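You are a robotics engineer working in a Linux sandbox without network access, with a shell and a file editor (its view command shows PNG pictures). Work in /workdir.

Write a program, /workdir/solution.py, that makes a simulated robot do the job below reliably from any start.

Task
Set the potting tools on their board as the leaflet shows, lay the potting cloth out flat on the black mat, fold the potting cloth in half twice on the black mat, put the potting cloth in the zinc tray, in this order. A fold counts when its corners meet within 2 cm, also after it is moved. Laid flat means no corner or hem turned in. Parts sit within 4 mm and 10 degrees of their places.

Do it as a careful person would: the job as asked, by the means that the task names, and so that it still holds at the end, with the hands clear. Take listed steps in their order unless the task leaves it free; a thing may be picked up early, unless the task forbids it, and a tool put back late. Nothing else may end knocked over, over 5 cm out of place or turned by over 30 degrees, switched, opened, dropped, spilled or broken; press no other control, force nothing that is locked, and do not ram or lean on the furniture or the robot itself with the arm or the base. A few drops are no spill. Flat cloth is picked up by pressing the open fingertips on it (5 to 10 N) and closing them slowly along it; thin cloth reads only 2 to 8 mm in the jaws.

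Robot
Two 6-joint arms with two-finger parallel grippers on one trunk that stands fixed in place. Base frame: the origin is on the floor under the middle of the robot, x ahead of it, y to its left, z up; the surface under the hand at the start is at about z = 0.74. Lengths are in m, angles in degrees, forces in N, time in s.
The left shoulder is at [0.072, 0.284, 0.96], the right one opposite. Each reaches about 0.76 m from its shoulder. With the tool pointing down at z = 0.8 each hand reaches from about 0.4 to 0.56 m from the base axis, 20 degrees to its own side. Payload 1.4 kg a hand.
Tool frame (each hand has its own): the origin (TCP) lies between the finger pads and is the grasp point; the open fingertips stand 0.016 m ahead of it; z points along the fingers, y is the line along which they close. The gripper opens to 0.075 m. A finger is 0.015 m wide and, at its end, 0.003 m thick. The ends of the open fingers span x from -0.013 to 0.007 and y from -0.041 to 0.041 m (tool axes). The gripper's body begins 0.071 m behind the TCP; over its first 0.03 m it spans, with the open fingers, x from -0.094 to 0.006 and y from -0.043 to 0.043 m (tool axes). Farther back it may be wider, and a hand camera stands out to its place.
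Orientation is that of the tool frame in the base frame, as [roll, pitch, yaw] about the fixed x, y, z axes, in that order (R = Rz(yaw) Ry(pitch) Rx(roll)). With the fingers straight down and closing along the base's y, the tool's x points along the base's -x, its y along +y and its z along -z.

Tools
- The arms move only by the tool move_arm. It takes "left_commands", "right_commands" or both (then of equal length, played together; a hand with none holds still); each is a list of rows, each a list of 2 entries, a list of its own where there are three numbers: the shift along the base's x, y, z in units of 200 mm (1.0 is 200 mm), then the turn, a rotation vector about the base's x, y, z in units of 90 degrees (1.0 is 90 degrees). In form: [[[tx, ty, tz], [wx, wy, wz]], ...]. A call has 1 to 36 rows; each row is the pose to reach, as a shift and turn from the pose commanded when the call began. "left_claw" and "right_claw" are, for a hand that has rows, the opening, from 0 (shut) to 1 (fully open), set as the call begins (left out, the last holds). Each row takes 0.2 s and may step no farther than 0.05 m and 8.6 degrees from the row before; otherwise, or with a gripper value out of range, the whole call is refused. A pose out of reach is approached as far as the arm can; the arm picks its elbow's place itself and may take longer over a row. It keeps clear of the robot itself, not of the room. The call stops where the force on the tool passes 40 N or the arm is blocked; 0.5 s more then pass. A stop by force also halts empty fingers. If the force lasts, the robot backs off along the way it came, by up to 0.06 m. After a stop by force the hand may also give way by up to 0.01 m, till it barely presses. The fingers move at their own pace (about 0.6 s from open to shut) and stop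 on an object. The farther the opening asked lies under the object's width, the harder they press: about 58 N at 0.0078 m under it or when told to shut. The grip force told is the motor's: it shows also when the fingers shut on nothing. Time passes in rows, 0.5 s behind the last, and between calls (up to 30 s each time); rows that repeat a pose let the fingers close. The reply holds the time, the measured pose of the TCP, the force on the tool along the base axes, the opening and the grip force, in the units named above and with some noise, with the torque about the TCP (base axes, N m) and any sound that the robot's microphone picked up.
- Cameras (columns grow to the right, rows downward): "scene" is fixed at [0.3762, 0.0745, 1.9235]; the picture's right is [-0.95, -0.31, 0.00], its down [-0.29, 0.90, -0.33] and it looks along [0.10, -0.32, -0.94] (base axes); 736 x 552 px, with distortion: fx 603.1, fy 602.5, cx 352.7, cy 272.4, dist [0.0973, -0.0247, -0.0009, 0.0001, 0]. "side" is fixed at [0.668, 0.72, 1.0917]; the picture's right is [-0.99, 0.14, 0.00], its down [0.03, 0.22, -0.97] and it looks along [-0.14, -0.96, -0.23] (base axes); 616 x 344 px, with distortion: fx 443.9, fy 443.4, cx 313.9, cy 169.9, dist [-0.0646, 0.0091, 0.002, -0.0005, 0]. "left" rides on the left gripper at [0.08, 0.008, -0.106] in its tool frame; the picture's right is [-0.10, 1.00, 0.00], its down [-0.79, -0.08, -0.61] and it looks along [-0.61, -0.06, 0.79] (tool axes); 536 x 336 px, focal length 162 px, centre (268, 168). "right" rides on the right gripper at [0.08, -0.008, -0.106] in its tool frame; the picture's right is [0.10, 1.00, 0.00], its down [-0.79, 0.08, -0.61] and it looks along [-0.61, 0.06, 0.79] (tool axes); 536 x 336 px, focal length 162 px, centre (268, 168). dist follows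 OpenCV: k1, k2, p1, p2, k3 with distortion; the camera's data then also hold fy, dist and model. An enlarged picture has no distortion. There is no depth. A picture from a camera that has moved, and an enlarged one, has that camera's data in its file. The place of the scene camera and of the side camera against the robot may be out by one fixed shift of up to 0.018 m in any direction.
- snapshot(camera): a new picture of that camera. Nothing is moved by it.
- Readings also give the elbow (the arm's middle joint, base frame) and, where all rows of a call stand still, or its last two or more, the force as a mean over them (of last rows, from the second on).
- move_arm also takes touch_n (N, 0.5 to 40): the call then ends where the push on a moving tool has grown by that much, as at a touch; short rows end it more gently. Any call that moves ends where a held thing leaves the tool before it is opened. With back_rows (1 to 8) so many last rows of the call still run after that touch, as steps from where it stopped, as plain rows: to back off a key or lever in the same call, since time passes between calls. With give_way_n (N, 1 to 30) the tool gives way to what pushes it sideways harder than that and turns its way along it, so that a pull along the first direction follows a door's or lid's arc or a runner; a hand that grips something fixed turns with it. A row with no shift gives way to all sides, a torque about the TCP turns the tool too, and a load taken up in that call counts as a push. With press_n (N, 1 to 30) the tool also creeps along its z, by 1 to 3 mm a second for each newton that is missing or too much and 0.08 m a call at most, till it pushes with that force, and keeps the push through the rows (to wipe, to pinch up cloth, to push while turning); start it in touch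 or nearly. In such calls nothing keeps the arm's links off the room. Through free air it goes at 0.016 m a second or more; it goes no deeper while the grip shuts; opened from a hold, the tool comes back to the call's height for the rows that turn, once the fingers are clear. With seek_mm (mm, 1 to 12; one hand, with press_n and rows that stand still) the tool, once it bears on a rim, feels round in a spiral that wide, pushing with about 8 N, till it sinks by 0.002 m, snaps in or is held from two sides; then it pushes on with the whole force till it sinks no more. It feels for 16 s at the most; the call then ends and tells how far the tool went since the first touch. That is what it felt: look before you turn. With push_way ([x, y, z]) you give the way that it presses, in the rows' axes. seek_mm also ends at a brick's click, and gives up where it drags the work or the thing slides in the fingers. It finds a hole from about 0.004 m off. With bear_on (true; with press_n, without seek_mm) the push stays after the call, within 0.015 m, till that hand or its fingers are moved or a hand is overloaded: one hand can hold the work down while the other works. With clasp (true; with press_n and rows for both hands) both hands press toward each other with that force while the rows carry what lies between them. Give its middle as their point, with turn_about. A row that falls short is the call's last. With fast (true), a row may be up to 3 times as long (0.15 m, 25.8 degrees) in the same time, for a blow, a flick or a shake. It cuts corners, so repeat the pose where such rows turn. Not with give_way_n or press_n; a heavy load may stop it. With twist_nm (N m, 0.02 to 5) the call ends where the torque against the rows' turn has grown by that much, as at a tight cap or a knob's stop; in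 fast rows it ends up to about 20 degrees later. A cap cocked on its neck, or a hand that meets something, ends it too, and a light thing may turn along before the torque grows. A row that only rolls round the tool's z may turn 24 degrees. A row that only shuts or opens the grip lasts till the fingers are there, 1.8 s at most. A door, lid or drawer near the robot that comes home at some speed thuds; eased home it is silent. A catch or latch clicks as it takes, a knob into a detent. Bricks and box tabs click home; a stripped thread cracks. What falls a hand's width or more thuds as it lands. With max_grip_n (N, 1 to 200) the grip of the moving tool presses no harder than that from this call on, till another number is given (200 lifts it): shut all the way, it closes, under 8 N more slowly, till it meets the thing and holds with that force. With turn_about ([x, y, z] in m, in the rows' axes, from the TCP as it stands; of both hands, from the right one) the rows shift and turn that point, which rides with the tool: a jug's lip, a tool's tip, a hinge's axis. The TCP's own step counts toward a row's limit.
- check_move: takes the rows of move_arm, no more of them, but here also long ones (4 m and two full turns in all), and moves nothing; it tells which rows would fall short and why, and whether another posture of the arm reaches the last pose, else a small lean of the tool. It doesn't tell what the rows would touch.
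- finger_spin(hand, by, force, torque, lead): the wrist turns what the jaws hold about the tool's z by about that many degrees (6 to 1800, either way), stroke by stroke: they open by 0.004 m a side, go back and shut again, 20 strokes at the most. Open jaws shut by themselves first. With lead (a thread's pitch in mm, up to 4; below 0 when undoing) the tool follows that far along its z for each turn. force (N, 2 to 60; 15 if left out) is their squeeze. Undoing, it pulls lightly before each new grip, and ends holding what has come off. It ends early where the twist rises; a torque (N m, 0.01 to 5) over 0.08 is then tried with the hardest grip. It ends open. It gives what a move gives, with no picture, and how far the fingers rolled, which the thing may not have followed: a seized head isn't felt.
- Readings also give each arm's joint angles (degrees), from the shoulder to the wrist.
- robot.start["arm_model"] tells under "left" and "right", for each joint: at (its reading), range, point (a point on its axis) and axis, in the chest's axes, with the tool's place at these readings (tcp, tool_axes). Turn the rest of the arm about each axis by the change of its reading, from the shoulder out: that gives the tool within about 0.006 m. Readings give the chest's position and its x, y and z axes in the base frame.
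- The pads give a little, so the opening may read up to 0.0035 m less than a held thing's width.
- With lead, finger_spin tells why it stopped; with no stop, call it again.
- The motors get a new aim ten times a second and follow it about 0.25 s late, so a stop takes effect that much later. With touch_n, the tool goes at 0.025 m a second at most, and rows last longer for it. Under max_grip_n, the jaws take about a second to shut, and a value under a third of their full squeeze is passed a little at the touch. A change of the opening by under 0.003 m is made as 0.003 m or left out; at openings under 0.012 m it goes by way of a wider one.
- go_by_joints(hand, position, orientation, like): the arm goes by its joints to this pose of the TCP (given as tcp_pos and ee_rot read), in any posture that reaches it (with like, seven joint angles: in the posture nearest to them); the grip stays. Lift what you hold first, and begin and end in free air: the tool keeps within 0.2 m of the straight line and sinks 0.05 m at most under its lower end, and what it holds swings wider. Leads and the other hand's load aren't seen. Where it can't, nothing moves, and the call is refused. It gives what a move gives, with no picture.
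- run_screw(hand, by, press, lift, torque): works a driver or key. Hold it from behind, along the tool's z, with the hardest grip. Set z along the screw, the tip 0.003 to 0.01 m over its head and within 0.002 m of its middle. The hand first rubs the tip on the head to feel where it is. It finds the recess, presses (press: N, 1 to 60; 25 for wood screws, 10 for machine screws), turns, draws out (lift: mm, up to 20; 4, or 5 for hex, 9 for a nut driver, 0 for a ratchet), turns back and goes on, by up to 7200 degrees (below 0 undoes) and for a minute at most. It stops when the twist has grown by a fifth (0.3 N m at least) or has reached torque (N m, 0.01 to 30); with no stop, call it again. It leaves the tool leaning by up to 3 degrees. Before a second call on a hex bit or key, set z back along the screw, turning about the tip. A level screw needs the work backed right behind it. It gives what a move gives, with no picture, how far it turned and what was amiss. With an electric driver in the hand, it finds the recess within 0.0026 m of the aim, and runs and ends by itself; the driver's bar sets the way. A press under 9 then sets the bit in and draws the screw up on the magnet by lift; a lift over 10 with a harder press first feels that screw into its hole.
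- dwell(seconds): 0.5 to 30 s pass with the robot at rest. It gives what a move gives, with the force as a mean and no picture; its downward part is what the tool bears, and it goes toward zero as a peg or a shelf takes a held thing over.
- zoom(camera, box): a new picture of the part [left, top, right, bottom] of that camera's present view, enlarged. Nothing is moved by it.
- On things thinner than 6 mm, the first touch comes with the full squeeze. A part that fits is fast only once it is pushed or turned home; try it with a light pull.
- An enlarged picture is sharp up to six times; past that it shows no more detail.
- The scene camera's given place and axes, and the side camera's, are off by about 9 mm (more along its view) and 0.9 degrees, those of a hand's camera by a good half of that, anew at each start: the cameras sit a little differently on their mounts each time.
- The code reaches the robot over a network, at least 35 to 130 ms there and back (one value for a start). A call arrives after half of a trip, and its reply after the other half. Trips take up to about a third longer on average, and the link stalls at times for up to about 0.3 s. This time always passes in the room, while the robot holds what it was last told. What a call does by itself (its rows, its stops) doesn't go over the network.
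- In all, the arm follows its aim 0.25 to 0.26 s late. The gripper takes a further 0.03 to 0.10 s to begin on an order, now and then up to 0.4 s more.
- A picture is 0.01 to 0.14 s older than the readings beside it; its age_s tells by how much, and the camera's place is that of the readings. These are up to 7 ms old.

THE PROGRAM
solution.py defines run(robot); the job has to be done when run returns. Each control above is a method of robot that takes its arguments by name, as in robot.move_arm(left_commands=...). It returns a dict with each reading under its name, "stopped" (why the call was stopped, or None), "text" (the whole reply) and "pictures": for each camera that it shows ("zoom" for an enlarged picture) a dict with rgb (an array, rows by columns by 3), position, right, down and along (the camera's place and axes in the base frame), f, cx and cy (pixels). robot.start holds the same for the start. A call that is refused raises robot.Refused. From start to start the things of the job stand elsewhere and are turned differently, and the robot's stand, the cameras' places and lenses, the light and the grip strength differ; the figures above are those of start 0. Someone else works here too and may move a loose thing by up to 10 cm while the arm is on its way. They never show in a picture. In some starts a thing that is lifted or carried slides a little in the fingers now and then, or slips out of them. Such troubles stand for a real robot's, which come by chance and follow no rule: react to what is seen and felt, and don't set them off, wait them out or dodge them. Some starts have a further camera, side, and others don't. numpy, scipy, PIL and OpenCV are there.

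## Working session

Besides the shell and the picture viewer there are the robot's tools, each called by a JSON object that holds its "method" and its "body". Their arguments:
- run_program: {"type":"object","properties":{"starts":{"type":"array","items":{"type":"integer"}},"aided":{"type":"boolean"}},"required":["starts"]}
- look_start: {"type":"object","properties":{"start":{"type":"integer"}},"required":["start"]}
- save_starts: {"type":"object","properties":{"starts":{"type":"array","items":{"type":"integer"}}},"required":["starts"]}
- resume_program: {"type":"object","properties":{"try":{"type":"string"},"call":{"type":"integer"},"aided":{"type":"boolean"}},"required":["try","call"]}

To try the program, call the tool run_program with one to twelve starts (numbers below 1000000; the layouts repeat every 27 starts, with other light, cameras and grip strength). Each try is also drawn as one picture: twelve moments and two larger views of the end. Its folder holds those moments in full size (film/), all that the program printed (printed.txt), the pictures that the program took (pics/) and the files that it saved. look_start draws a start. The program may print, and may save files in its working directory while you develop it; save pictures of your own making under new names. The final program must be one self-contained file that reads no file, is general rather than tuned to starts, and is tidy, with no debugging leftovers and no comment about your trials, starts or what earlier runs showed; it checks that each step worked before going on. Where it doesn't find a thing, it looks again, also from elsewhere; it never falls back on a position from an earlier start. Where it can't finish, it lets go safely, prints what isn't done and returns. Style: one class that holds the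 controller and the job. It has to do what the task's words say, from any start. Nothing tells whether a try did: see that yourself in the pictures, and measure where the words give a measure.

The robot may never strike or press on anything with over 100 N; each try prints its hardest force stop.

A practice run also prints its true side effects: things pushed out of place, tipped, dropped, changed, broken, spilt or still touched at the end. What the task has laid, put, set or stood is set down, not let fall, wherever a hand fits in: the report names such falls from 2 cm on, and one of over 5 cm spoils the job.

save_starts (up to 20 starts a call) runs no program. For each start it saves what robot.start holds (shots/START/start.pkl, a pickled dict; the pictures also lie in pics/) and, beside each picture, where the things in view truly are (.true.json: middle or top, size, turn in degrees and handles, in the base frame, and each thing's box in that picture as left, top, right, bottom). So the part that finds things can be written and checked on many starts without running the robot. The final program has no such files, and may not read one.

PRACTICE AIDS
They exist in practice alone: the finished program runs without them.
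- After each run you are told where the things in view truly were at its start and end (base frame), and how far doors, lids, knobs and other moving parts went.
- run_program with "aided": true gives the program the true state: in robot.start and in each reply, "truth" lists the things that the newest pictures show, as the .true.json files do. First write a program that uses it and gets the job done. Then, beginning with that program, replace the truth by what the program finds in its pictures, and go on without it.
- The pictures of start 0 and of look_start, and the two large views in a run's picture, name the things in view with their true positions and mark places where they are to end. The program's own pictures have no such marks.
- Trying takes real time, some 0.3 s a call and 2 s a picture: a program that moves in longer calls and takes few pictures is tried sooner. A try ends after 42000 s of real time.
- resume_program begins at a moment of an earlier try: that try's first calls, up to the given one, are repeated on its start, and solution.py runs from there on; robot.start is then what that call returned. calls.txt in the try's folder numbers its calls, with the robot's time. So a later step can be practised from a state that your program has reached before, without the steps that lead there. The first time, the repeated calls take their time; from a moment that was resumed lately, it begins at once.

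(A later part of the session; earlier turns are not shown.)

```bash
cd /workdir && cat > src/k_items.py <<'E'

    # ------------------------------------------------------------ finding the potting tools

    def floor_under(self, points):
        inside = [distance_to(solid(T, (*half, 1.0)), points) < 0 for T, half in ((self.board, BOARD_HALF), (self.tray, TRAY_HALF))]
        return np.select(inside, [BOARD_Z, TRAY_Z], MAT_Z - 0.001)

    def hidden_by_items(self, cam, skip=None):
        mask = cam.covered.astype(np.uint8)
        for item in KIT:
            if item is not skip and item.name in self.poses:
                for part in item.parts:
                    paint_hull(mask, cam, apply(self.poses[item.name], part.points))
        return cv2.dilate(mask, np.ones((5, 5), np.uint8))

    def fit_board(self, cam, board, spread, reaches, about=np.eye(4)):
        """Fits the board's pose to a picture; the spread is of its turn and shift about a place on it."""
        hidden = self.hidden_by_items(cam)

        def moved(v):
            return nudged(board @ about, v) @ inverse(about)

        fit = fit_outlines(lambda v: [(cam, moved(v), lambda: board_edges(cam, moved(v)), hidden)], spread, reaches, tolerance=1.3)
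        fit.pose = moved(fit.v)
        return fit

    def track_furniture(self, cam):
        """Follows the board and the tray in a scene picture, in case they were moved."""
        level = [1e-5, 1e-5, 0.03, 0.01, 0.01, 1e-5]
        fit = self.fit_board(cam, self.board, level, (6, 3, 2))
        if fit.share < 0.6:
            board = find_board(cam)[0]
            fit = fit if board is None else max(fit, self.fit_board(cam, board, level, (6, 3, 2)), key=lambda f: f.good)
        log('   board share %.2f' % fit.share, np.round((fit.pose - self.board)[:2, 3] * 1e3, 1))  # DEV
        self.board = fit.pose
        self.poses.update({item.name: self.board @ item.seat for item in KIT if item.name in self.seated})
        tray, score = find_tray(cam, self.tray)
        log('   tray score %.2f' % score, np.round((tray - self.tray)[:2, 3] * 1e3, 1))  # DEV
        self.tray = tray

    def map_ground(self, cam):
        """Maps how far each place round the mat lies from anything but bare mat or table, and boxes the heaped cloth."""
        grid = box_grid(self.mat[:2, 3], (0.6, 0.6), 0.01, MAT_Z)
        pixels = project(cam, grid).reshape(121, 121, 2)
        on_mat = (distance_to(solid(self.mat, (*MAT_HALF + 0.01, 1.0)), grid) < 0).reshape(121, 121)
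        bare = np.maximum(sample(likeness(cam, "mat"), pixels) * on_mat, sample(likeness(cam, "table"), pixels)) > 0.4
        bare = ndimage.binary_closing(bare) & ((self.floor_under(grid) < MAT_Z) & (apply(inverse(self.table_frame()), grid)[:, 0] < 0.27)).reshape(121, 121)
        self.ground = NS(origin=grid[0, :2], room=ndimage.distance_transform_edt(bare) * 0.01)
        view, self.heap = self.look_at_cloth(), []
        if view is not None:
            middle, size, angle = cv2.minAreaRect(view.outline.astype(np.float32))
            self.heap = [solid(flat_pose(*middle, MAT_Z, math.radians(angle)), (*np.maximum(np.array(size) / 2 - inset, 0), height), 0.04)
                         for inset, height in ((0.04, 0.04), (0.07, 0.075))]

    def search_area(self, middle):
        """An enlarged scene picture round a place, without the look-alikes on leaflet and tags, and the places in it."""
        places = box_grid(middle, (0.2, 0.2), 0.004)
        places[:, 2] = self.floor_under(places)
        cam = self.zoom_on("scene", box_corners([*middle, TABLE_Z + 0.06], [0.21, 0.21, 0.06]))
        mask, leaflet = cam.covered.astype(np.uint8), self.furniture()["leaflet"][0]
        paint_hull(mask, cam, apply(leaflet.T, box_corners([0, 0, 0], leaflet.half * [0.3, 0.9, 0.8])))
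        for y in TAGS.values():
            paint_hull(mask, cam, apply(self.board, box_corners([TAG_X, y, 0], [*TAG_HALF + 0.002, 0])))
        return cover(cam, mask), places[np.abs(apply(inverse(self.table_frame()), places)[:, 0] - 0.1) < 0.35]

    def locate(self, item, areas):
        """Seeks an item where it last was, else all over the table; areas holds the pictures taken so far."""
        known = self.poses.pop(item.name, self.tray)
        first = self.tray if self.floor_under(known[:3, 3]) == TRAY_Z else known
        tiles = apply(self.table_frame(), box_grid((0.1, 0), (0.15, 0.72), 0.33))
        best = None
        for middle in [first[:3, 3], *sorted(tiles, key=lambda p: norm(p - known[:3, 3]))]:
            key = tuple(middle[:2].round(3))
            cam, places = areas[key] = areas.get(key) or self.search_area(middle[:2])
            others = [s for name, parts in self.item_solids().items() for s in parts if name in areas["found"] | self.seated]
            fit = seek_item(cam, item, places[np.min([distance_to(s, places) for s in others] + [np.ones(len(places))], 0) > 0.006], known)
            log('   seek', item.name, fit and '%.2f %.2f' % (fit.score, fit.share), dev_miss(self, item, fit and fit.pose))  # DEV
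            best = fit if fit and (best is None or fit.score > best.score) else best
            if best and best.score > 0.55:
                break
        if best and best.score > 0.45:
            self.poses[item.name] = best.pose
            areas["found"].add(item.name)

    def review(self):
        """Looks over the whole table: board, tray, free ground and the items that are not yet in their seats."""
        self.park()
        cam = self.picture("scene")
        self.track_furniture(cam)
        areas = {"found": set()}
        for item in sorted(KIT, key=lambda item: item.parts[0].colour == "pale"):
            if item.name not in self.seated:
                self.locate(item, areas)
        self.map_ground(cam)

    def look_at_item(self, hand, item):
        """An item's pose as a hand's camera sees it near where it is expected, or None."""
        P = self.poses[item.name]
        for reach in (0.012, 0.04):
            cam = self.zoom_on(hand, apply(P, item.bulk)[:, None] + box_corners([0, 0, 0], reach + 0.004))
            fit = spot_item(cam, item, P, [0, 0, 8 * reach * (not item.upright), reach, reach, 0.004],
                            [0.004, 0.004, 0.002 if item.upright else 0.05, 0.006, 0.006, 0.003])
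            log('   look', hand, '%.2f %.2f' % (fit.score, fit.share), np.round((fit.pose - P)[:3, 3] * 1e3, 1), dev_miss(self, item, fit.pose)); dev_pic(self, 'look', cam, item, fit.pose)  # DEV
            if fit.score > 0.35 and fit.share > 0.4:
                return flat_pose(*fit.pose[:3, 3], heading(fit.pose[:, 0]))
        return None

    def look_in_hand(self, hand, item, grasp):
        """The tool's pose in the frame of the item that it holds, which may have slid in the fingers."""
        T = self.where(hand)
        P = T @ inverse(grasp)
        cam = develop(self.zoom_on(hand, apply(P, item.bulk)[:, None] + box_corners([0, 0, 0], 0.012)), self.gains[hand])
        fit = spot_item(cam, item, P, [0, 0.27, 0, 0.012, 0, 0.012], [0.01, 0.05, 0.02, 0.004, 0.0007, 0.003], T[:3, :3])
        log('   in hand %.2f %.2f' % (fit.score, fit.share), np.round(pose_change(P, fit.pose) @ T[:3, :3] * [[1e3], [57.3]], 1).tolist(), dev_miss(self, item, fit.pose)); dev_pic(self, 'held', cam, item, fit.pose)  # DEV
        self.poses[item.name] = fit.pose if fit.share > 0.35 else P
        return inverse(self.poses[item.name]) @ T

    def look_at_seat(self, hand, item):
        """The pose of an item's seat as a hand's camera sees it, or None if the board is not where it was."""
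        cam = self.picture(hand)
        fit = self.fit_board(cam, self.board, [0.008, 0.008, 0.015, 0.005, 0.005, 0.003], (10, 6, 3, 2), item.seat)
        log('   seat %.2f %d' % (fit.share, fit.good), np.round(fit.v * np.repeat([57.3, 1e3], 3), 1), 'sd', np.round(np.sqrt(np.diag(fit.covariance))[3:] * 1e3, 1)); dev_pic(self, 'board', cam, item, fit.pose)  # DEV
        return fit.pose @ item.seat if fit.share > 0.45 else None

    def sits_well(self, hand, item):
        """Whether a hand's camera shows an item in its seat."""
        seat = self.look_at_seat(hand, item)
        if seat is None:
            return False
        cam = self.zoom_on(hand, apply(seat, item.bulk)[:, None] + box_corners([0, 0, 0], 0.015))
        fit = spot_item(cam, item, seat, [0, 0, 0.09 * (not item.upright), 0.009, 0.009, 0.008], [0.02, 0.02, 0.03, 0.005, 0.005, 0.004])
        miss = pose_change(seat, fit.pose)
        log('   sits %.2f %.2f' % (fit.score, fit.share), np.round(miss @ seat[:3, :3] * [[1e3], [57.3]], 1).tolist(), dev_seat(self, item)); dev_pic(self, 'sits', cam, item, fit.pose)  # DEV
        return fit.share > 0.35 and norm(miss[0, :2]) < 0.0045 and miss[0, 2] < 0.0045 and norm(miss[1]) < 0.12

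    # ------------------------------------------------------------ planning a tool's way

    def access_cost(self, hand, item, places, grasps):
        """What it costs a hand to come to an item and to leave it, for item poses that stand on one level."""
        T, floor = places @ grasps, self.floor_under(places[0, :3, 3])
        stations = np.concatenate([T, T @ pose(p=-STAND_OFF / 2 * UP), T @ pose(p=-STAND_OFF * UP), hover_over(T), pose(p=0.04 * UP) @ T])
        slack, room = self.pose_quality(hand, stations, item.opening, (item.name, "table", OTHER[hand], "board" * int(floor == BOARD_Z)))
        body = hand_balls(item.opening)
        body = body[body[:, 2] < -0.025]
        slack, room = slack.reshape(5, -1).min(0), room.reshape(5, -1).min(0)
        room = np.minimum(room, (placed(T, body[:, :3])[..., 2] - body[:, 3]).min(1) - floor - 0.004)
        return (1.5 * (1 + T[:, 2, 2]) + 5 * np.maximum(0.25 - slack, 0) + 100 * np.maximum(0.02 - room, 0)
                + 50 * ((slack < 0.03) | (room < 0.001)))

    def best_tilts(self, hand, item, P, grasps):
        """For each grasp, the cost of access to an item's pose, and that pose rolled as suits the hand best."""
        cost = self.access_cost(hand, item, np.repeat(P @ item.tilts, len(grasps), 0), np.tile(grasps, (len(item.tilts), 1, 1)))
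        cost = cost.reshape(-1, len(grasps)) + 2 * np.abs(item.tilts[:, 2, 1])[:, None]
        return cost.min(0), P @ item.tilts[cost.argmin(0)]

    def plan_lift(self, hand, item, A, B, grasp):
        """Tool poses that take an item from over one pose to over another, as low as is clear; and their cost."""
        out = np.array([A, B])[:, :2, 3] - SHOULDER[hand][:2]
        bearing, radius = np.arctan2(out[:, 1], out[:, 0]), np.linalg.norm(out, axis=1)
        spin = np.diff(bearing + wrap(np.array([heading((P @ grasp)[:, 1]) for P in (A, B)]) - math.pi / 2 - bearing))[0]
        s = np.linspace(0, 1, 3 + int(max(norm(out[1] - out[0]) / 0.028, abs(spin) / 0.12)))
        P = np.array([pose(turn(spin * x * UP)) @ blend(A, pose(turn(-spin * UP)) @ B, x) for x in s])
        load, best = lift_to_balls(apply(inverse(grasp), item.bulk), 0.002), (None, math.inf)
        for cost, height, bulge in LIFT_SHAPES:
            if cost < best[1]:
                away = (np.interp(s, (0, 1), radius) + bulge * np.sin(math.pi * s) ** 0.7 * min(1, norm(out[1] - out[0]) / 0.2))
                P[:, :3, 3] = lift_to(SHOULDER[hand][:2] + (away * [f(np.interp(s, (0, 1), bearing)) for f in (np.cos, np.sin)]).T, height + item.rest)
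                slack, room = self.pose_quality(hand, P @ grasp, item.width, (item.name, OTHER[hand]), load)
                wanted = np.minimum(0.004 + 0.3 * np.linalg.norm(P[:, None, :3, 3] - P[[0, -1], :3, 3], axis=2).min(1), 0.017)
                cost += 5 * max(0.15 - slack.min(), 0) + 200 * max((wanted - room).max(), 0) + 50 * (room < 0.4 * wanted).any()
                best = (list(P @ grasp), cost) if cost < best[1] else best
        return best

    def relay_places(self, item):
        """Poses in which an item can be set down on free ground, and their costs."""
        spots = lift_to(self.ground.origin + 0.01 * np.argwhere(self.ground.room[::3, ::3] > 0.035) * 3, MAT_Z + item.rest)
        spots = spots[np.max([np.linalg.norm(spots - SHOULDER[h], axis=1) for h in HANDS], 0) < 0.72]
        S = level_poses(spots, np.radians(np.arange(0, 360, 20)))
        room = map_value(self.ground, self.ground.room, placed(S, item.bulk[::3])).min(1, initial=1)
        return S[room > 0.015], 25 * np.maximum(0.06 - room[room > 0.015], 0)

    def easiest_grasps(self, hand, S, grasps, ends, costs):
        """For each of the poses, which grasp looks easiest between there and its end pose, and a rough cost of that."""
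        best = np.argsort(costs)[:14]
        T = S[:, None] @ grasps[best]
        q, slack = self.angles_for(hand, T)
        slack = np.minimum(slack, self.angles_for(hand, hover_over(T))[1])
        swing = np.abs(q - self.angles_for(hand, ends[best] @ grasps[best])[0]) @ [0.5, 0.3, 0.3, 0.1, 0.3, 0.15]
        cost = costs[best] + swing + 5 * np.maximum(0.25 - slack, 0) + 50 * (slack < 0.03)
        return best[cost.argmin(1)], cost.min(1)

    def plan_move(self, item, holder=None, grasp=None, relay_cost=2.0):
        """The best next move of an item: into its seat, or to a place from where it can be brought there; or None."""
        P, seat = self.poses[item.name], self.board @ item.seat
        grasps = item.grasps if holder is None else grasp[None]
        takes = {h: self.best_tilts(h, item, P, grasps) for h in HANDS} if holder is None else {holder: (np.zeros(1), P[None])}
        gives = {h: self.best_tilts(h, item, seat, item.grasps) for h in HANDS}
        moves = []

        def consider(hand, k, target, cost, final):
            if cost < min([m.cost for m in moves] + [50]):
                way, more = self.plan_lift(hand, item, takes[hand][1][k], target, grasps[k])
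                moves.append(NS(hand=hand, grasp=grasps[k], start=takes[hand][1][k], target=target, way=way, final=final, cost=cost + more))

        for hand, (cost, _) in takes.items():
            more, ends = gives[hand] if holder is None else self.best_tilts(hand, item, seat, grasps)
            for k in np.argsort(cost + more)[:8]:
                consider(hand, k, ends[k], (cost + more)[k], True)
        S, ground = self.relay_places(item)
        pairs = [(a, b) for a in takes for b in HANDS if len(S) and takes[a][0].min() + gives[b][0].min() + relay_cost < min([m.cost for m in moves] + [50])]
        for first, second in pairs:
            (i, a), (k, b) = (self.easiest_grasps(first, S, grasps, *takes[first][::-1]), self.easiest_grasps(second, S, item.grasps, *gives[second][::-1]))
            order = np.argsort(a + b + ground)
            order = order[np.sort(np.unique(S[order, :2, 3].round(3), axis=0, return_index=True)[1])][:60]
            cost = (relay_cost + ground[order] + takes[first][0][i[order]] + gives[second][0][k[order]]
                    + self.access_cost(first, item, S[order], grasps[i[order]]) + self.access_cost(second, item, S[order], item.grasps[k[order]]))
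            for c, n in sorted(zip(cost, order))[:12]:
                if c < min([m.cost for m in moves] + [50]):
                    consider(first, i[n], S[n], c + self.plan_lift(second, item, S[n], gives[second][1][k[n]], item.grasps[k[n]])[1], False)
        return min((m for m in moves if m.cost < 50), key=lambda m: m.cost, default=None)

    # ------------------------------------------------------------ moving a tool

    def holds(self, hand, item):
        return abs(self.gap(hand) - item.width + 0.003) < 0.008

    def back_off(self, hand, T):
        """Draws the open hand back from a tool pose and up."""
        return self.follow({hand: [T @ pose(p=-STAND_OFF * UP), hover_over(T)]}, 0.03, still=0)

    def pick_item(self, item, move):
        """Looks at an item from close by and grips it; gives the tool's pose in the item's frame, or None."""
        hand, tilt = move.hand, inverse(self.poses[item.name]) @ move.start
        T = move.start @ move.grasp
        self.travel(hand, hover_over(T), item.opening, still=0)
        for _ in range(3):
            self.follow({hand: [T @ pose(p=-STAND_OFF * UP)]}, 0.03, still=3)
            P = self.look_at_item(hand, item)
            if P is None or self.access_cost(hand, item, (P @ tilt)[None], move.grasp[None])[0] > 50:
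                self.follow({hand: [hover_over(T)]}, 0.03, still=0)
                return None
            change, self.poses[item.name] = pose_change(self.poses[item.name], P), P
            T = P @ tilt @ move.grasp
            if norm(change[0]) < 0.012 and norm(change[1]) < 0.1:
                break
        near = T @ pose(p=-(0.035 if item.upright else 0.02) * UP)
        stopped = self.follow({hand: [near]}, 0.02)
        self.settle(hand, near, 0.0015, 2)
        if not (stopped or self.follow({hand: [T]}, 0.01)):
            self.settle(hand, T, 0.002, 2)
            reached = self.where(hand)
            self.work_jaws([hand], 0, 2, max_grip_n=item.force)
            log('   grip', hand, self.gap(hand), np.round(pose_change(T, reached) @ T[:3, :3] * [[1e3], [57.3]], 1).tolist())  # DEV
            if self.holds(hand, item):
                return move.grasp @ pose(p=(inverse(T) @ reached)[:3, 3] * [1, 0, 1])
        self.work_jaws([hand], item.opening)
        self.back_off(hand, T)
        return None

    def lower_item(self, hand, item, T):
        """Lowers the held item until it rests; tells whether it came down as far as this tool pose."""
        above = shifted(T, (0.014 if item.upright else 0.01) * UP)
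        self.follow({hand: [above]}, 0.015)
        self.settle(hand, above, 0.001, 4)
        log('   above', np.round(pose_change(above, self.where(hand)) * [[1e3], [57.3]], 1).tolist())  # DEV
        self.follow({hand: [shifted(T, -0.005 * UP)]}, 0.007, free=False, still=2)
        log('   down', np.round(pose_change(T, self.where(hand)) * [[1e3], [57.3]], 1).tolist(), self.reading[hand + '_ft_force'])  # DEV
        return self.where(hand)[2, 3] - T[2, 3] < 0.004

    def deliver(self, item, move, grasp):
        """Carries the held item where the move takes it and sets it down there."""
        hand = move.hand
        for _ in range(4):
            hover = shifted(move.target, (LIFT_HEIGHTS[0] + item.rest - move.target[2, 3]) * UP) @ move.grasp
            for way, step, still in (move.way[:1], 0.015, 1), (move.way[1:], 0.04, 1), ([hover], 0.025, 3):
                if self.holds(hand, item):
                    self.follow({hand: way}, step, still=still)
                    self.poses[item.name] = self.where(hand) @ inverse(grasp)
            if not self.holds(hand, item):
                log('   LOST', self.gap(hand))  # DEV
                self.follow({hand: [shifted(self.where(hand), 0.06 * UP)]}, 0.03, still=0)
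                return
            for _ in range(3):
                grasp = self.look_in_hand(hand, item, grasp)
                seat = self.look_at_seat(hand, item) if move.final else None
                if move.final and seat is None:
                    break
                target = seat @ inverse(self.board @ item.seat) @ move.target if move.final else move.target
                T = target @ grasp
                if self.lower_item(hand, item, T) or not move.final:
                    return self.release(hand, item, target, T, move.final)
                self.follow({hand: [shifted(T, (hover[2, 3] - T[2, 3]) * UP)]}, 0.015, still=3)
            self.track_furniture(self.picture("scene"))
            move = self.plan_move(item, hand, grasp) or move
        self.release(hand, item, move.target, move.target @ grasp, move.final)

    def release(self, hand, item, target, T, final):
        self.work_jaws([hand], item.opening)
        self.poses[item.name] = flat_pose(*target[:3, 3], heading(target[:, 0]))
        self.follow({hand: [T @ pose(p=-0.02 * UP)]}, 0.01, still=0)
        self.follow({hand: [T @ pose(p=-STAND_OFF * UP)]}, 0.025, still=3 * final)
        if final and self.sits_well(hand, item):
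            self.seated.add(item.name)
        self.follow({hand: [hover_over(T)]}, 0.03, still=0)

    def seat_item(self, item):
        """Brings an item into its seat, by way of a place on the table where no one hand reaches both."""
        relays, fresh = 0, False
        for _ in range(9):
            if item.name in self.seated:
                break
            if not fresh:
                self.review()
            move = self.plan_move(item, relay_cost=2.0 + 2 * relays) if item.name in self.poses else None
            log('MOVE', item.name, move and dev_move(move), 't %.0f' % self.reading['clock'])  # DEV
            self.park([h for h in HANDS if move is None or h != move.hand])
            grasp = move and self.pick_item(item, move)
            if grasp is not None:
                self.deliver(item, move, grasp)
                relays += not move.final
            fresh = grasp is not None and not move.final and self.poses[item.name][2, 3] < MAT_Z + item.rest + 0.002
        return item.name in self.seated
E
python3 - <<'E'
s=open('/workdir/src/f_items.py').read()
s=s.replace('''def spot_item(cam, item, T, ranges, spread, axes=np.eye(3), hidden=None):
    """Seeks an item within these ranges of turn and shift round a pose, and fits it; None if it is not there."""''','''def spot_item(cam, item, T, ranges, spread, axes=np.eye(3), hidden=None):
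    """Seeks an item within these ranges of turn and shift round a pose, and fits it."""''')
s=s.replace('''def seek_item(cam, item, places):
    """Seeks an item over the places (n x 3, on the surfaces that may carry it); gives its fit, or None."""''','''def seek_item(cam, item, places, known=np.eye(4)):
    """Seeks an item over the places (n x 3) that may carry it; gives its fit, or None. A round one keeps its known heading."""''')
s=s.replace("level_poses(places, [0] if item.upright","level_poses(places, [heading(known[:, 0])] if item.upright")
s=s.replace("np.array([1e-4, 1e-4, 0.05, 0.003, 0.003, 1e-4])","np.array([1e-4, 1e-4, 1e-4 if item.upright else 0.05, 0.003, 0.003, 1e-4])")
s+='''

STAND_OFF = 0.07
# Heights of a carried item's foot, and the shapes of its way (cost, height, outward bulge), cheapest first.
LIFT_HEIGHTS = TABLE_Z + np.array([0.04, 0.06, 0.085, 0.11, 0.14, 0.165])
LIFT_SHAPES = sorted((15 * (z - LIFT_HEIGHTS[0]) + 2 * abs(bulge), z, bulge) for z in LIFT_HEIGHTS for bulge in (0, 0.06, -0.06, 0.13, -0.13))


def hover_over(T):
    """Where a hand waits before it goes down to a tool pose."""
    return pose(p=0.05 * UP) @ T @ pose(p=-STAND_OFF * UP)


def lift_to_balls(points, radius):
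    return np.column_stack([points, np.full(len(points), radius)])
'''
open('/workdir/src/f_items.py','w').write(s)

s=open('/workdir/src/b_vision.py').read()
a=s.index("def find_tray(cam):")
s=s[:a]+'''def find_tray(cam, known=None):
    """The tray's pose and score; of its two like headings, the one nearer to a known pose's."""
    places = box_grid(*(((0.45, 0.0), (0.39, 0.9)) if known is None else (known[:2, 3], (0.16, 0.16))), 0.02, TRAY_Z + 0.008)
    yaws = np.radians(np.arange(-90, 90, 9)) + (0 if known is None else heading(known[:, 0]))
    T, score = best_match(cam, TRAY_PATTERN, level_poses(places, yaws), 0.02, 0.16, 12)
    return shifted(T, [0, 0, -0.008]), score
'''
open('/workdir/src/b_vision.py','w').write(s)

s=open('/workdir/src/g_arms.py').read()
s=s.replace('''        self.backdrop = self.mat_tone = None
        self.dev_things = {}
''','''        self.poses, self.seated = {}, set()
        self.ground, self.heap = None, []
''')
open('/workdir/src/g_arms.py','w').write(s)

s=open('/workdir/src/h_plan.py').read()
s=s.replace('''        found.update(self.furniture())
        return [s''','''        found.update(self.furniture(), **self.item_solids(), heap=self.heap)
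        return [s''')
a=s.index("    def furniture(self):");b=s.index("    def clearance(")
s=s[:a]+'''    def furniture(self):
        F = self.table_frame()
        rim = [solid(self.tray @ pose(p=[*(TRAY_HALF * side), 0]), (*np.where(side, 0.002, TRAY_HALF), TRAY_RIM))
               for side in ((1, 0), (-1, 0), (0, 1), (0, -1))]
        return {"board": [solid(shifted(self.board, -UP * 0.02), (*BOARD_HALF, 0.02))], "tray": rim,
                "leaflet": [solid(F @ pose(turn([0, 0.55, 0]), [0.38, 0.335, 0.1]), (0.06, 0.25, 0.17))],
                "wall": [solid(F @ pose(p=[0.97, 0, 0]), (0.5, 3, 3))]}

    def item_solids(self):
        return {item.name: [solid(self.poses[item.name] @ s.T, s.half, s.radius) for s in item.solids] for item in KIT if item.name in self.poses}

'''+s[b:]
open('/workdir/src/h_plan.py','w').write(s)

s=open('/workdir/src/p_cloth.py').read()
s=s.replace("for parts in self.dev_things.values() for s in parts]","for parts in self.item_solids().values() for s in parts]")
s=s.replace("for name, group in self.dev_things.items() for s in group if","for group in self.item_solids().values() for s in group if")
s=s.replace("pixels, size = project(whole, points), 2","pixels, size = project(whole, points).reshape(-1, 2), 2")
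open('/workdir/src/p_cloth.py','w').write(s)
E
grep -n "dev_things" src/*.py exp/clib.py exp/devhead.py mock.py | head
```

```text
(no output)
```

```bash
cd /workdir && python3 - <<'E'
s=open('/workdir/src/k_items.py').read()
s=s.replace('''        known = self.poses.pop(item.name, self.tray)
''','''        known = self.poses.pop(item.name, pose(self.poses.get("squeeze bottle", self.tray)[:3, :3], self.tray[:3, 3]))
''')
s=s.replace('''sorted(KIT, key=lambda item: item.parts[0].colour == "pale")''','''sorted(KIT, key=lambda item: {"grey": 0, "pale": 2}.get(item.parts[0].colour, 1))''')
open('/workdir/src/k_items.py','w').write(s)
E
cat > exp/ilib.py <<'E'
NAMES={'air blower':'air blower','squeeze bottle':'squeeze bottle','twine spool':'twine spool','powder tub':'sealed powder tub','white fork':'white mini fork','purple dibber':'purple mini dibber','blue brush':'blue mini brush','yellow rake':'yellow mini rake','red spade':'red mini spade'}
def true_item(it,t):
    x=t[NAMES[it.name]];T=flat_pose(*x['centre'],math.radians(x['yaw']))
    return shifted(T,[0,0,it.rest-x['size'][2]/2]) if it.upright else flat_pose(*x['centre'][:2],x['foot_top_z'][0]+.009,math.radians(x['yaw']))@pose(p=[.039-x['size'][0]/2,0,0])
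def dev_miss(j,it,P):
    t=getattr(j.robot,'truth',{})
    if P is None or NAMES[it.name] not in t: return ''
    T=true_item(it,t);return 'err %s %.0f tilt %s'%(np.round((P-T)[:3,3]*1e3).astype(int),math.degrees(wrap(heading(P[:,0])-heading(T[:,0]))),t[NAMES[it.name]].get('tilt'))
def dev_seat(j,it):
    t=getattr(j.robot,'truth',{})
    if 'tool board' not in t or NAMES[it.name] not in t: return ''
    b=t['tool board'];M=inverse(flat_pose(*b['centre'][:2],BOARD_Z,math.radians(b['yaw']))@it.seat)@true_item(it,t)
    return 'TRUE %s %.0f tilt %s'%(np.round(M[:3,3]*1e3,1),math.degrees(heading(M[:,0])),t[NAMES[it.name]].get('tilt'))
def dev_move(m): return '%s %s cost %.1f lean %.0f h %.3f to %s'%(m.hand,'seat' if m.final else 'relay',m.cost,math.degrees(math.asin(-m.grasp[2,0])),m.way[0][2,3],m.target[:2,3].round(2))
PICS=[]
def dev_pic(j,kind,cam,it,P):
    if not getattr(j,'keep',0): return
    d=slim(cam);d['rgb']=cv2.imencode('.png',cam.rgb)[1];d['covered']=np.packbits(cam.covered)
    pickle.dump(dict(kind=kind,cam=d,item=it.name,P=P,truth=dict(j.robot.truth),board=j.board,poses=dict(j.poses),gains=j.gains,tools={h:j.where(h) for h in HANDS}),open('p_%03d_%s.pkl'%(len(PICS),kind),'wb'));PICS.append(kind)
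E
cat > t29.py <<'E'
exec(open('mock.py').read());exec(open('exp/ilib.py').read())
def setup(i):
    j,t=mock_job(i)
    j.poses={it.name:true_item(it,t) for it in KIT}
    C=np.array(t['potting cloth']['corners'])[:,:2];C=np.vstack([C,np.array(t['potting cloth']['own_corners'])[:,:2]])
    middle,size,angle=cv2.minAreaRect(C.astype(np.float32))
    j.heap=[solid(flat_pose(*middle,MAT_Z,math.radians(angle)),(*np.maximum(np.array(size)/2-inset,0),h),.04) for inset,h in((.04,.04),(.07,.075))]
    grid=box_grid(j.mat[:2,3],(.6,.6),.01,MAT_Z);F=apply(inverse(j.table_frame()),grid)
    bare=(j.floor_under(grid)<MAT_Z)&(F[:,0]>-.235)&(F[:,0]<.27)&(distance_to(j.heap[0],grid)>0)&(distance_to(solid(pose(p=PLATFORM[0]),PLATFORM[1]+[0,0,.2]),grid)>0)
    j.ground=NS(origin=grid[0,:2],room=ndimage.distance_transform_edt(bare.reshape(121,121))*.01)
    return j,t
if __name__=='__main__':
  for i in map(int,sys.argv[1:]) if len(sys.argv)>1 else range(27):
    try: j,t=setup(i)
    except KeyError as e: print(i,'missing',e);continue
    out=[];t0=time.time()
    for it in KIT:
        o=''
        for k in range(3):
            m=j.plan_move(it,relay_cost=2+2*k)
            if m is None: o+='NONE';break
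            o+='%s%.0f/%d '%(m.hand[0].upper() if m.final else m.hand[0],m.cost,round(((m.way[0]@inverse(m.grasp))[2,3]-it.rest-.74)*100));j.poses[it.name]=flat_pose(*m.target[:3,3],heading(m.target[:,0]))
            if m.final: break
        j.poses[it.name]=j.board@it.seat;out.append(o.strip())
    print(i,' | '.join(out),'%.0fs'%(time.time()-t0),flush=True)
E
python3 t29.py
```

```text
0 NONE | NONE | NONE | NONE | NONE | NONE | r5/4 R2/4 | r4/4 R2/4 | r4/4 R1/4 1s
1 r4/4 L1/6 | r4/4 L1/11 | r3/4 L0/4 | r4/6 L2/11 | r5/4 L2/8 | r4/4 L2/8 | r4/6 L2/6 | r4/4 L2/6 | r4/4 L2/6 12s
2 r2/4 L0/4 | l3/4 L1/4 | r3/4 L1/4 | r3/4 L1/8 | r4/4 L2/8 | r4/4 L2/6 | r4/4 L2/6 | r4/4 L2/6 | r4/4 L2/6 8s
3 r2/4 L0/4 | L2/6 | r3/4 L1/6 | r3/4 L1/11 | r4/4 L2/6 | r4/4 L2/6 | L2/6 | r5/4 L2/11 | r4/4 L2/6 9s
4 r3/4 L0/4 | r3/6 L0/4 | r3/6 L0/4 | r3/6 L0/4 | L4/8 | r4/4 L1/4 | L2/4 | r4/4 L1/4 | L2/6 4s
5 r5/4 L1/11 | r3/4 L1/6 | r4/6 L1/4 | r4/4 L1/8 | r5/6 L2/6 | r4/6 L1/4 | r4/4 L2/6 | r5/6 L2/6 | r4/6 L2/6 9s
6 missing 'zinc tray'
7 r4/6 L0/4 | r2/4 L0/4 | r2/4 L0/4 | r2/4 L0/4 | r4/6 L2/4 | r4/4 L2/6 | r5/4 L2/11 | r4/4 L2/6 | r6/6 L3/6 9s
8 missing 'zinc tray'
9 r4/4 L1/6 | r3/6 L1/6 | r3/4 L1/11 | r5/4 L3/14 | r5/4 L3/14 | r5/4 L3/14 | r6/4 L3/17 | NONE | r7/4 L4/14 18s
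10 missing 'black mat'
11 r2/4 L0/4 | r2/4 L0/4 | r2/4 L0/4 | r4/4 L2/14 | r5/4 L3/11 | r5/4 L2/11 | r5/4 L2/11 | r4/4 L2/11 | r5/4 L2/11 15s
12 r2/4 L0/4 | r2/4 L0/4 | r2/6 L0/4 | r2/4 L0/4 | r4/4 L2/8 | r4/4 L2/8 | L3/11 | r4/4 L1/6 | r4/4 L2/6 8s
13 r4/11 L1/6 | r3/6 L0/4 | r3/6 L0/4 | r5/6 L1/6 | r4/4 L2/6 | r4/4 L1/4 | r4/6 L1/4 | L3/11 | r3/4 L1/4 8s
14 r3/4 L0/4 | r2/4 L0/4 | r3/6 L0/4 | r3/4 L0/4 | r4/4 L2/6 | r4/4 L1/4 | R3/11 | NONE | R2/8 3s
15 NONE | r3/4 L1/4 | r3/4 L1/4 | r3/4 L1/4 | r4/6 L2/6 | r4/6 L1/4 | r4/6 L1/4 | r3/4 L1/4 | r3/4 L1/4 6s
16 r2/4 L0/4 | r2/4 L0/4 | r3/8 L0/4 | r2/4 L0/4 | r4/4 L2/4 | r4/4 L1/4 | r4/4 L1/6 | r4/4 L1/4 | r4/4 L2/6 6s
17 r5/6 L1/4 | r3/4 L1/4 | r3/4 L1/4 | r3/4 L1/4 | r5/4 L2/6 | r4/4 L1/4 | NONE | r4/4 L1/4 | r5/4 L1/4 6s
18 r3/4 L1/6 | r2/4 L0/4 | r3/4 L0/4 | r2/4 L0/4 | r4/4 L2/8 | r4/4 L2/6 | r4/4 L2/6 | r4/4 L2/6 | r4/4 L2/6 10s
19 missing 'zinc tray'
20 r3/11 L0/4 | r2/4 L0/4 | r4/6 L1/6 | r3/4 L1/6 | r5/11 L2/4 | r5/11 L1/4 | r4/11 L1/4 | r4/6 L1/6 | r5/4 L2/11 8s
21 r4/6 L1/6 | L3/6 | L3/17 | r5/4 L3/17 | r5/4 L3/17 | NONE | r7/6 L4/14 | r7/4 L4/14 | r7/4 L4/14 19s
22 r6/11 L1/4 | r3/8 L0/4 | r3/4 L1/4 | r3/4 L1/4 | r4/6 L2/6 | r4/6 L1/4 | r5/6 L1/4 | r3/4 L1/4 | r4/4 L2/6 6s
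23 r5/4 L1/11 | r4/4 L1/6 | r4/4 L1/4 | r3/6 L0/4 | r4/4 L2/6 | r4/4 L1/4 | r4/6 L1/4 | r4/4 L2/6 | r4/4 L2/6 8s
24 r3/4 L1/4 | r3/4 L1/4 | r3/6 L1/4 | r3/4 L1/6 | r4/4 L2/6 | r3/4 L1/4 | r3/4 L1/4 | r3/4 L1/4 | r3/4 L1/4 8s
25 r6/4 L1/6 | l5/4 L3/11 | r3/4 L1/4 | r3/4 L1/8 | r4/4 L2/8 | r4/4 L2/8 | NONE | r4/4 L2/11 | r4/4 L2/6 11s
26 r4/14 L0/4 | r3/8 L0/4 | r4/4 L1/4 | r5/4 L3/14 | r6/4 L3/17 | r5/4 L3/14 | NONE | r5/4 L3/14 | r5/4 L3/11 17s
```

```bash
cd /workdir && cat > /tmp/x.py <<'E'
__name__='x';exec(open('/workdir/t29.py').read())
for i,k in ((9,7),(14,7),(15,0),(17,6),(21,5),(25,6),(26,6)):
    j,t=setup(i)
    for it in KIT[:k]: j.poses[it.name]=j.board@it.seat
    it=KIT[k];P=j.poses[it.name]
    print(i,it.name,'at',P[:2,3].round(2),'dist',{h:round(norm(P[:2,3]-SHOULDER[h][:2]),2) for h in HANDS},'take',{h:j.best_tilts(h,it,P,it.grasps)[0].min().round(1) for h in HANDS},'give',{h:j.best_tilts(h,it,j.board@it.seat,it.grasps)[0].min().round(1) for h in HANDS},len(j.relay_places(it)[0]))
    c,E=j.best_tilts('right',it,P,it.grasps)
    for n in np.argsort(c)[:3]:
        T=E[n]@it.grasps[n];st=np.array([T,T@pose(p=-.035*UP),T@pose(p=-.07*UP),hover_over(T),pose(p=.04*UP)@T])
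        q,sl=j.angles_for('right',st)
        near={nm:round(j.clearance('right',st,q,it.opening,[x for x in ['table','platform','left','heap',*j.furniture(),*j.poses] if x!=nm]).min(),3) for nm in ['platform','heap',*j.furniture(),*j.poses] if nm!=it.name}
        print('   ',c[n].round(1),'lean',round(math.degrees(math.asin(-it.grasps[n][2,0]))),sl.round(2),{a:b for a,b in near.items() if b<.02},np.degrees(q[0]).round())
E
python3 /tmp/x.py
```

```text
9 yellow rake at [ 0.36 -0.35] dist {'left': 0.71, 'right': 0.3} take {'left': np.float64(156.2), 'right': np.float64(0.0)} give {'left': np.float64(1.3), 'right': np.float64(172.9)} 776
    0.0 lean 0 [0.79 0.79 0.78 0.59 0.79] {} [  0.  28. 124.  28.  90. -73.]
    0.0 lean 0 [0.48 0.48 0.48 0.48 0.48] {} [-16.  26. 128.  26.  90.  91.]
    0.0 lean 8 [0.71 0.69 0.68 0.6  0.71] {} [ -5.  26. 126.  26.  82. -77.]
14 yellow rake at [ 0.64 -0.45] dist {'left': 0.95, 'right': 0.6} take {'left': np.float64(170.1), 'right': np.float64(154.3)} give {'left': np.float64(1.1), 'right': np.float64(1.3)} 912
    154.3 lean 24 [ 0.2   0.29  0.33 -0.07 -0.02] {} [-19.  76.  33.  55.  67. -86.]
    154.5 lean 16 [ 0.16  0.28  0.33 -0.1  -0.12] {} [-16.  77.  30.  56.  76. -84.]
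    154.5 lean 0 [ 0.14  0.27  0.32 -0.13 -0.14] {} [-20.  78.  29.  58.  91.  92.]
15 air blower at [ 0.65 -0.28] dist {'left': 0.83, 'right': 0.59} take {'left': np.float64(160.6), 'right': np.float64(2.4)} give {'left': np.float64(0.2), 'right': np.float64(171.3)} 1616
    2.4 lean 52 [0.42 0.46 0.47 0.31 0.36] {'tray': np.float64(0.008), 'squeeze bottle': np.float64(0.002), 'blue brush': np.float64(0.018)} [ -8.  71.  45.  41.  42. -60.]
    2.6 lean 33 [0.29 0.4  0.47 0.23 0.15] {'squeeze bottle': np.float64(0.001)} [  6.  71.  38.  48. 114.  44.]
    2.7 lean 33 [0.26 0.38 0.44 0.19 0.1 ] {'squeeze bottle': np.float64(0.002)} [ -3.  72.  36.  49.  65. -45.]
17 blue brush at [ 0.67 -0.55] dist {'left': 1.04, 'right': 0.66} take {'left': np.float64(172.9), 'right': np.float64(154.1)} give {'left': np.float64(1.1), 'right': np.float64(157.9)} 1196
    154.1 lean -24 [ 0.02  0.03  0.05  0.05 -0.02] {'red spade': np.float64(0.007)} [ -14.   83.   28.   45.  105. -117.]
    154.4 lean 40 [ 0.13  0.41  0.57  0.45 -0.06] {'red spade': np.float64(0.014)} [-17.  81.  29.  37. 117.  57.]
    155.3 lean -16 [-0.26 -0.01  0.01 -0.2  -0.28] {'red spade': np.float64(0.013)} [ -16.   88.   14.   58.   97. -118.]
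21 purple dibber at [ 0.42 -0.28] dist {'left': 0.68, 'right': 0.36} take {'left': np.float64(154.5), 'right': np.float64(0.0)} give {'left': np.float64(1.3), 'right': np.float64(175.0)} 708
    0.0 lean 0 [0.68 0.68 0.68 0.52 0.68] {} [ 11.  36. 110.  34.  90. -79.]
    0.0 lean 0 [0.54 0.54 0.54 0.53 0.54] {} [ -3.  35. 112.  33.  90.  87.]
    0.0 lean -8 [0.61 0.62 0.64 0.53 0.61] {} [ -7.  37. 111.  33.  82.  83.]
25 blue brush at [ 0.69 -0.17] dist {'left': 0.78, 'right': 0.64} take {'left': np.float64(158.6), 'right': np.float64(155.2)} give {'left': np.float64(1.1), 'right': np.float64(172.1)} 1682
    155.2 lean -24 [-0.24  0.13  0.29 -0.02 -0.25] {'red spade': np.float64(0.007)} [  22.   89.   14.   57.  110. -103.]
    155.3 lean 40 [-0.16  0.24  0.36  0.16 -0.23] {'red spade': np.float64(0.014)} [ 19.  86.  16.  52. 125.  72.]
    155.3 lean -16 [-0.26 -0.19  0.18 -0.24 -0.29] {'red spade': np.float64(0.013)} [  19.   88.   14.   60.  102. -104.]
26 blue brush at [ 0.37 -0.52] dist {'left': 0.88, 'right': 0.38} take {'left': np.float64(165.6), 'right': np.float64(0.0)} give {'left': np.float64(1.2), 'right': np.float64(166.5)} 1163
    0.0 lean 0 [0.77 0.67 0.56 0.39 0.65] {} [-33.  47.  89.  44.  90. -21.]
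    0.0 lean 8 [0.98 0.88 0.77 0.6  0.85] {} [-34.  41. 100.  32.  87. -22.]
    0.1 lean 16 [1.13 1.09 0.98 0.8  1.05] {} [-35.  35. 110.  20.  84. -23.]
```

```bash
cd /workdir && cat >> t29.py <<'E'
def plan_view(j,ways=(),label=''):
    im=np.full((400,620,3),255,np.uint8);px=lambda p:np.round(np.stack([310-np.asarray(p)[...,1]*330,370-np.asarray(p)[...,0]*380],-1)).astype(np.int32)
    def box(s,col):
        h=s.half[:2]+s.radius;cv2.polylines(im,[px(apply(s.T,[[a*h[0],b*h[1],0] for a,b in((1,1),(1,-1),(-1,-1),(-1,1))]))],True,col,1)
    box(solid(j.mat,(*MAT_HALF,0)),(0,0,0))
    for s in j.solids(('table','wall')): box(s,(200,0,0) if s.half[2]>.02 else (0,0,200))
    for h in HANDS: cv2.circle(im,tuple(px(SHOULDER[h]).tolist()),4,(0,0,0),-1)
    for w in ways:
        for T in w: cv2.line(im,tuple(px(T[:3,3]).tolist()),tuple(px(T[:3,3]-.05*T[:3,0]).tolist()),(0,160,0),1)
    cv2.putText(im,label,(4,16),0,.6,(0,0,0));return im
E
cat > /tmp/x.py <<'E'
__name__='x';exec(open('/workdir/t29.py').read())
ims=[]
for i,k in ((9,6),(21,4),(26,5),(11,6)):
    j,t=setup(i)
    for it in KIT[:k]: j.poses[it.name]=j.board@it.seat
    it=KIT[k];m=j.plan_move(it);P=j.poses[it.name];j.poses[it.name]=m.target;m2=j.plan_move(it)
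    ims.append(plan_view(j,[m.way,m2.way],str(i)))
save('/workdir/tmp/m.png',np.vstack([np.hstack(ims[:2]),np.hstack(ims[2:])]))
E
python3 /tmp/x.py
```

```text
(no output)
```

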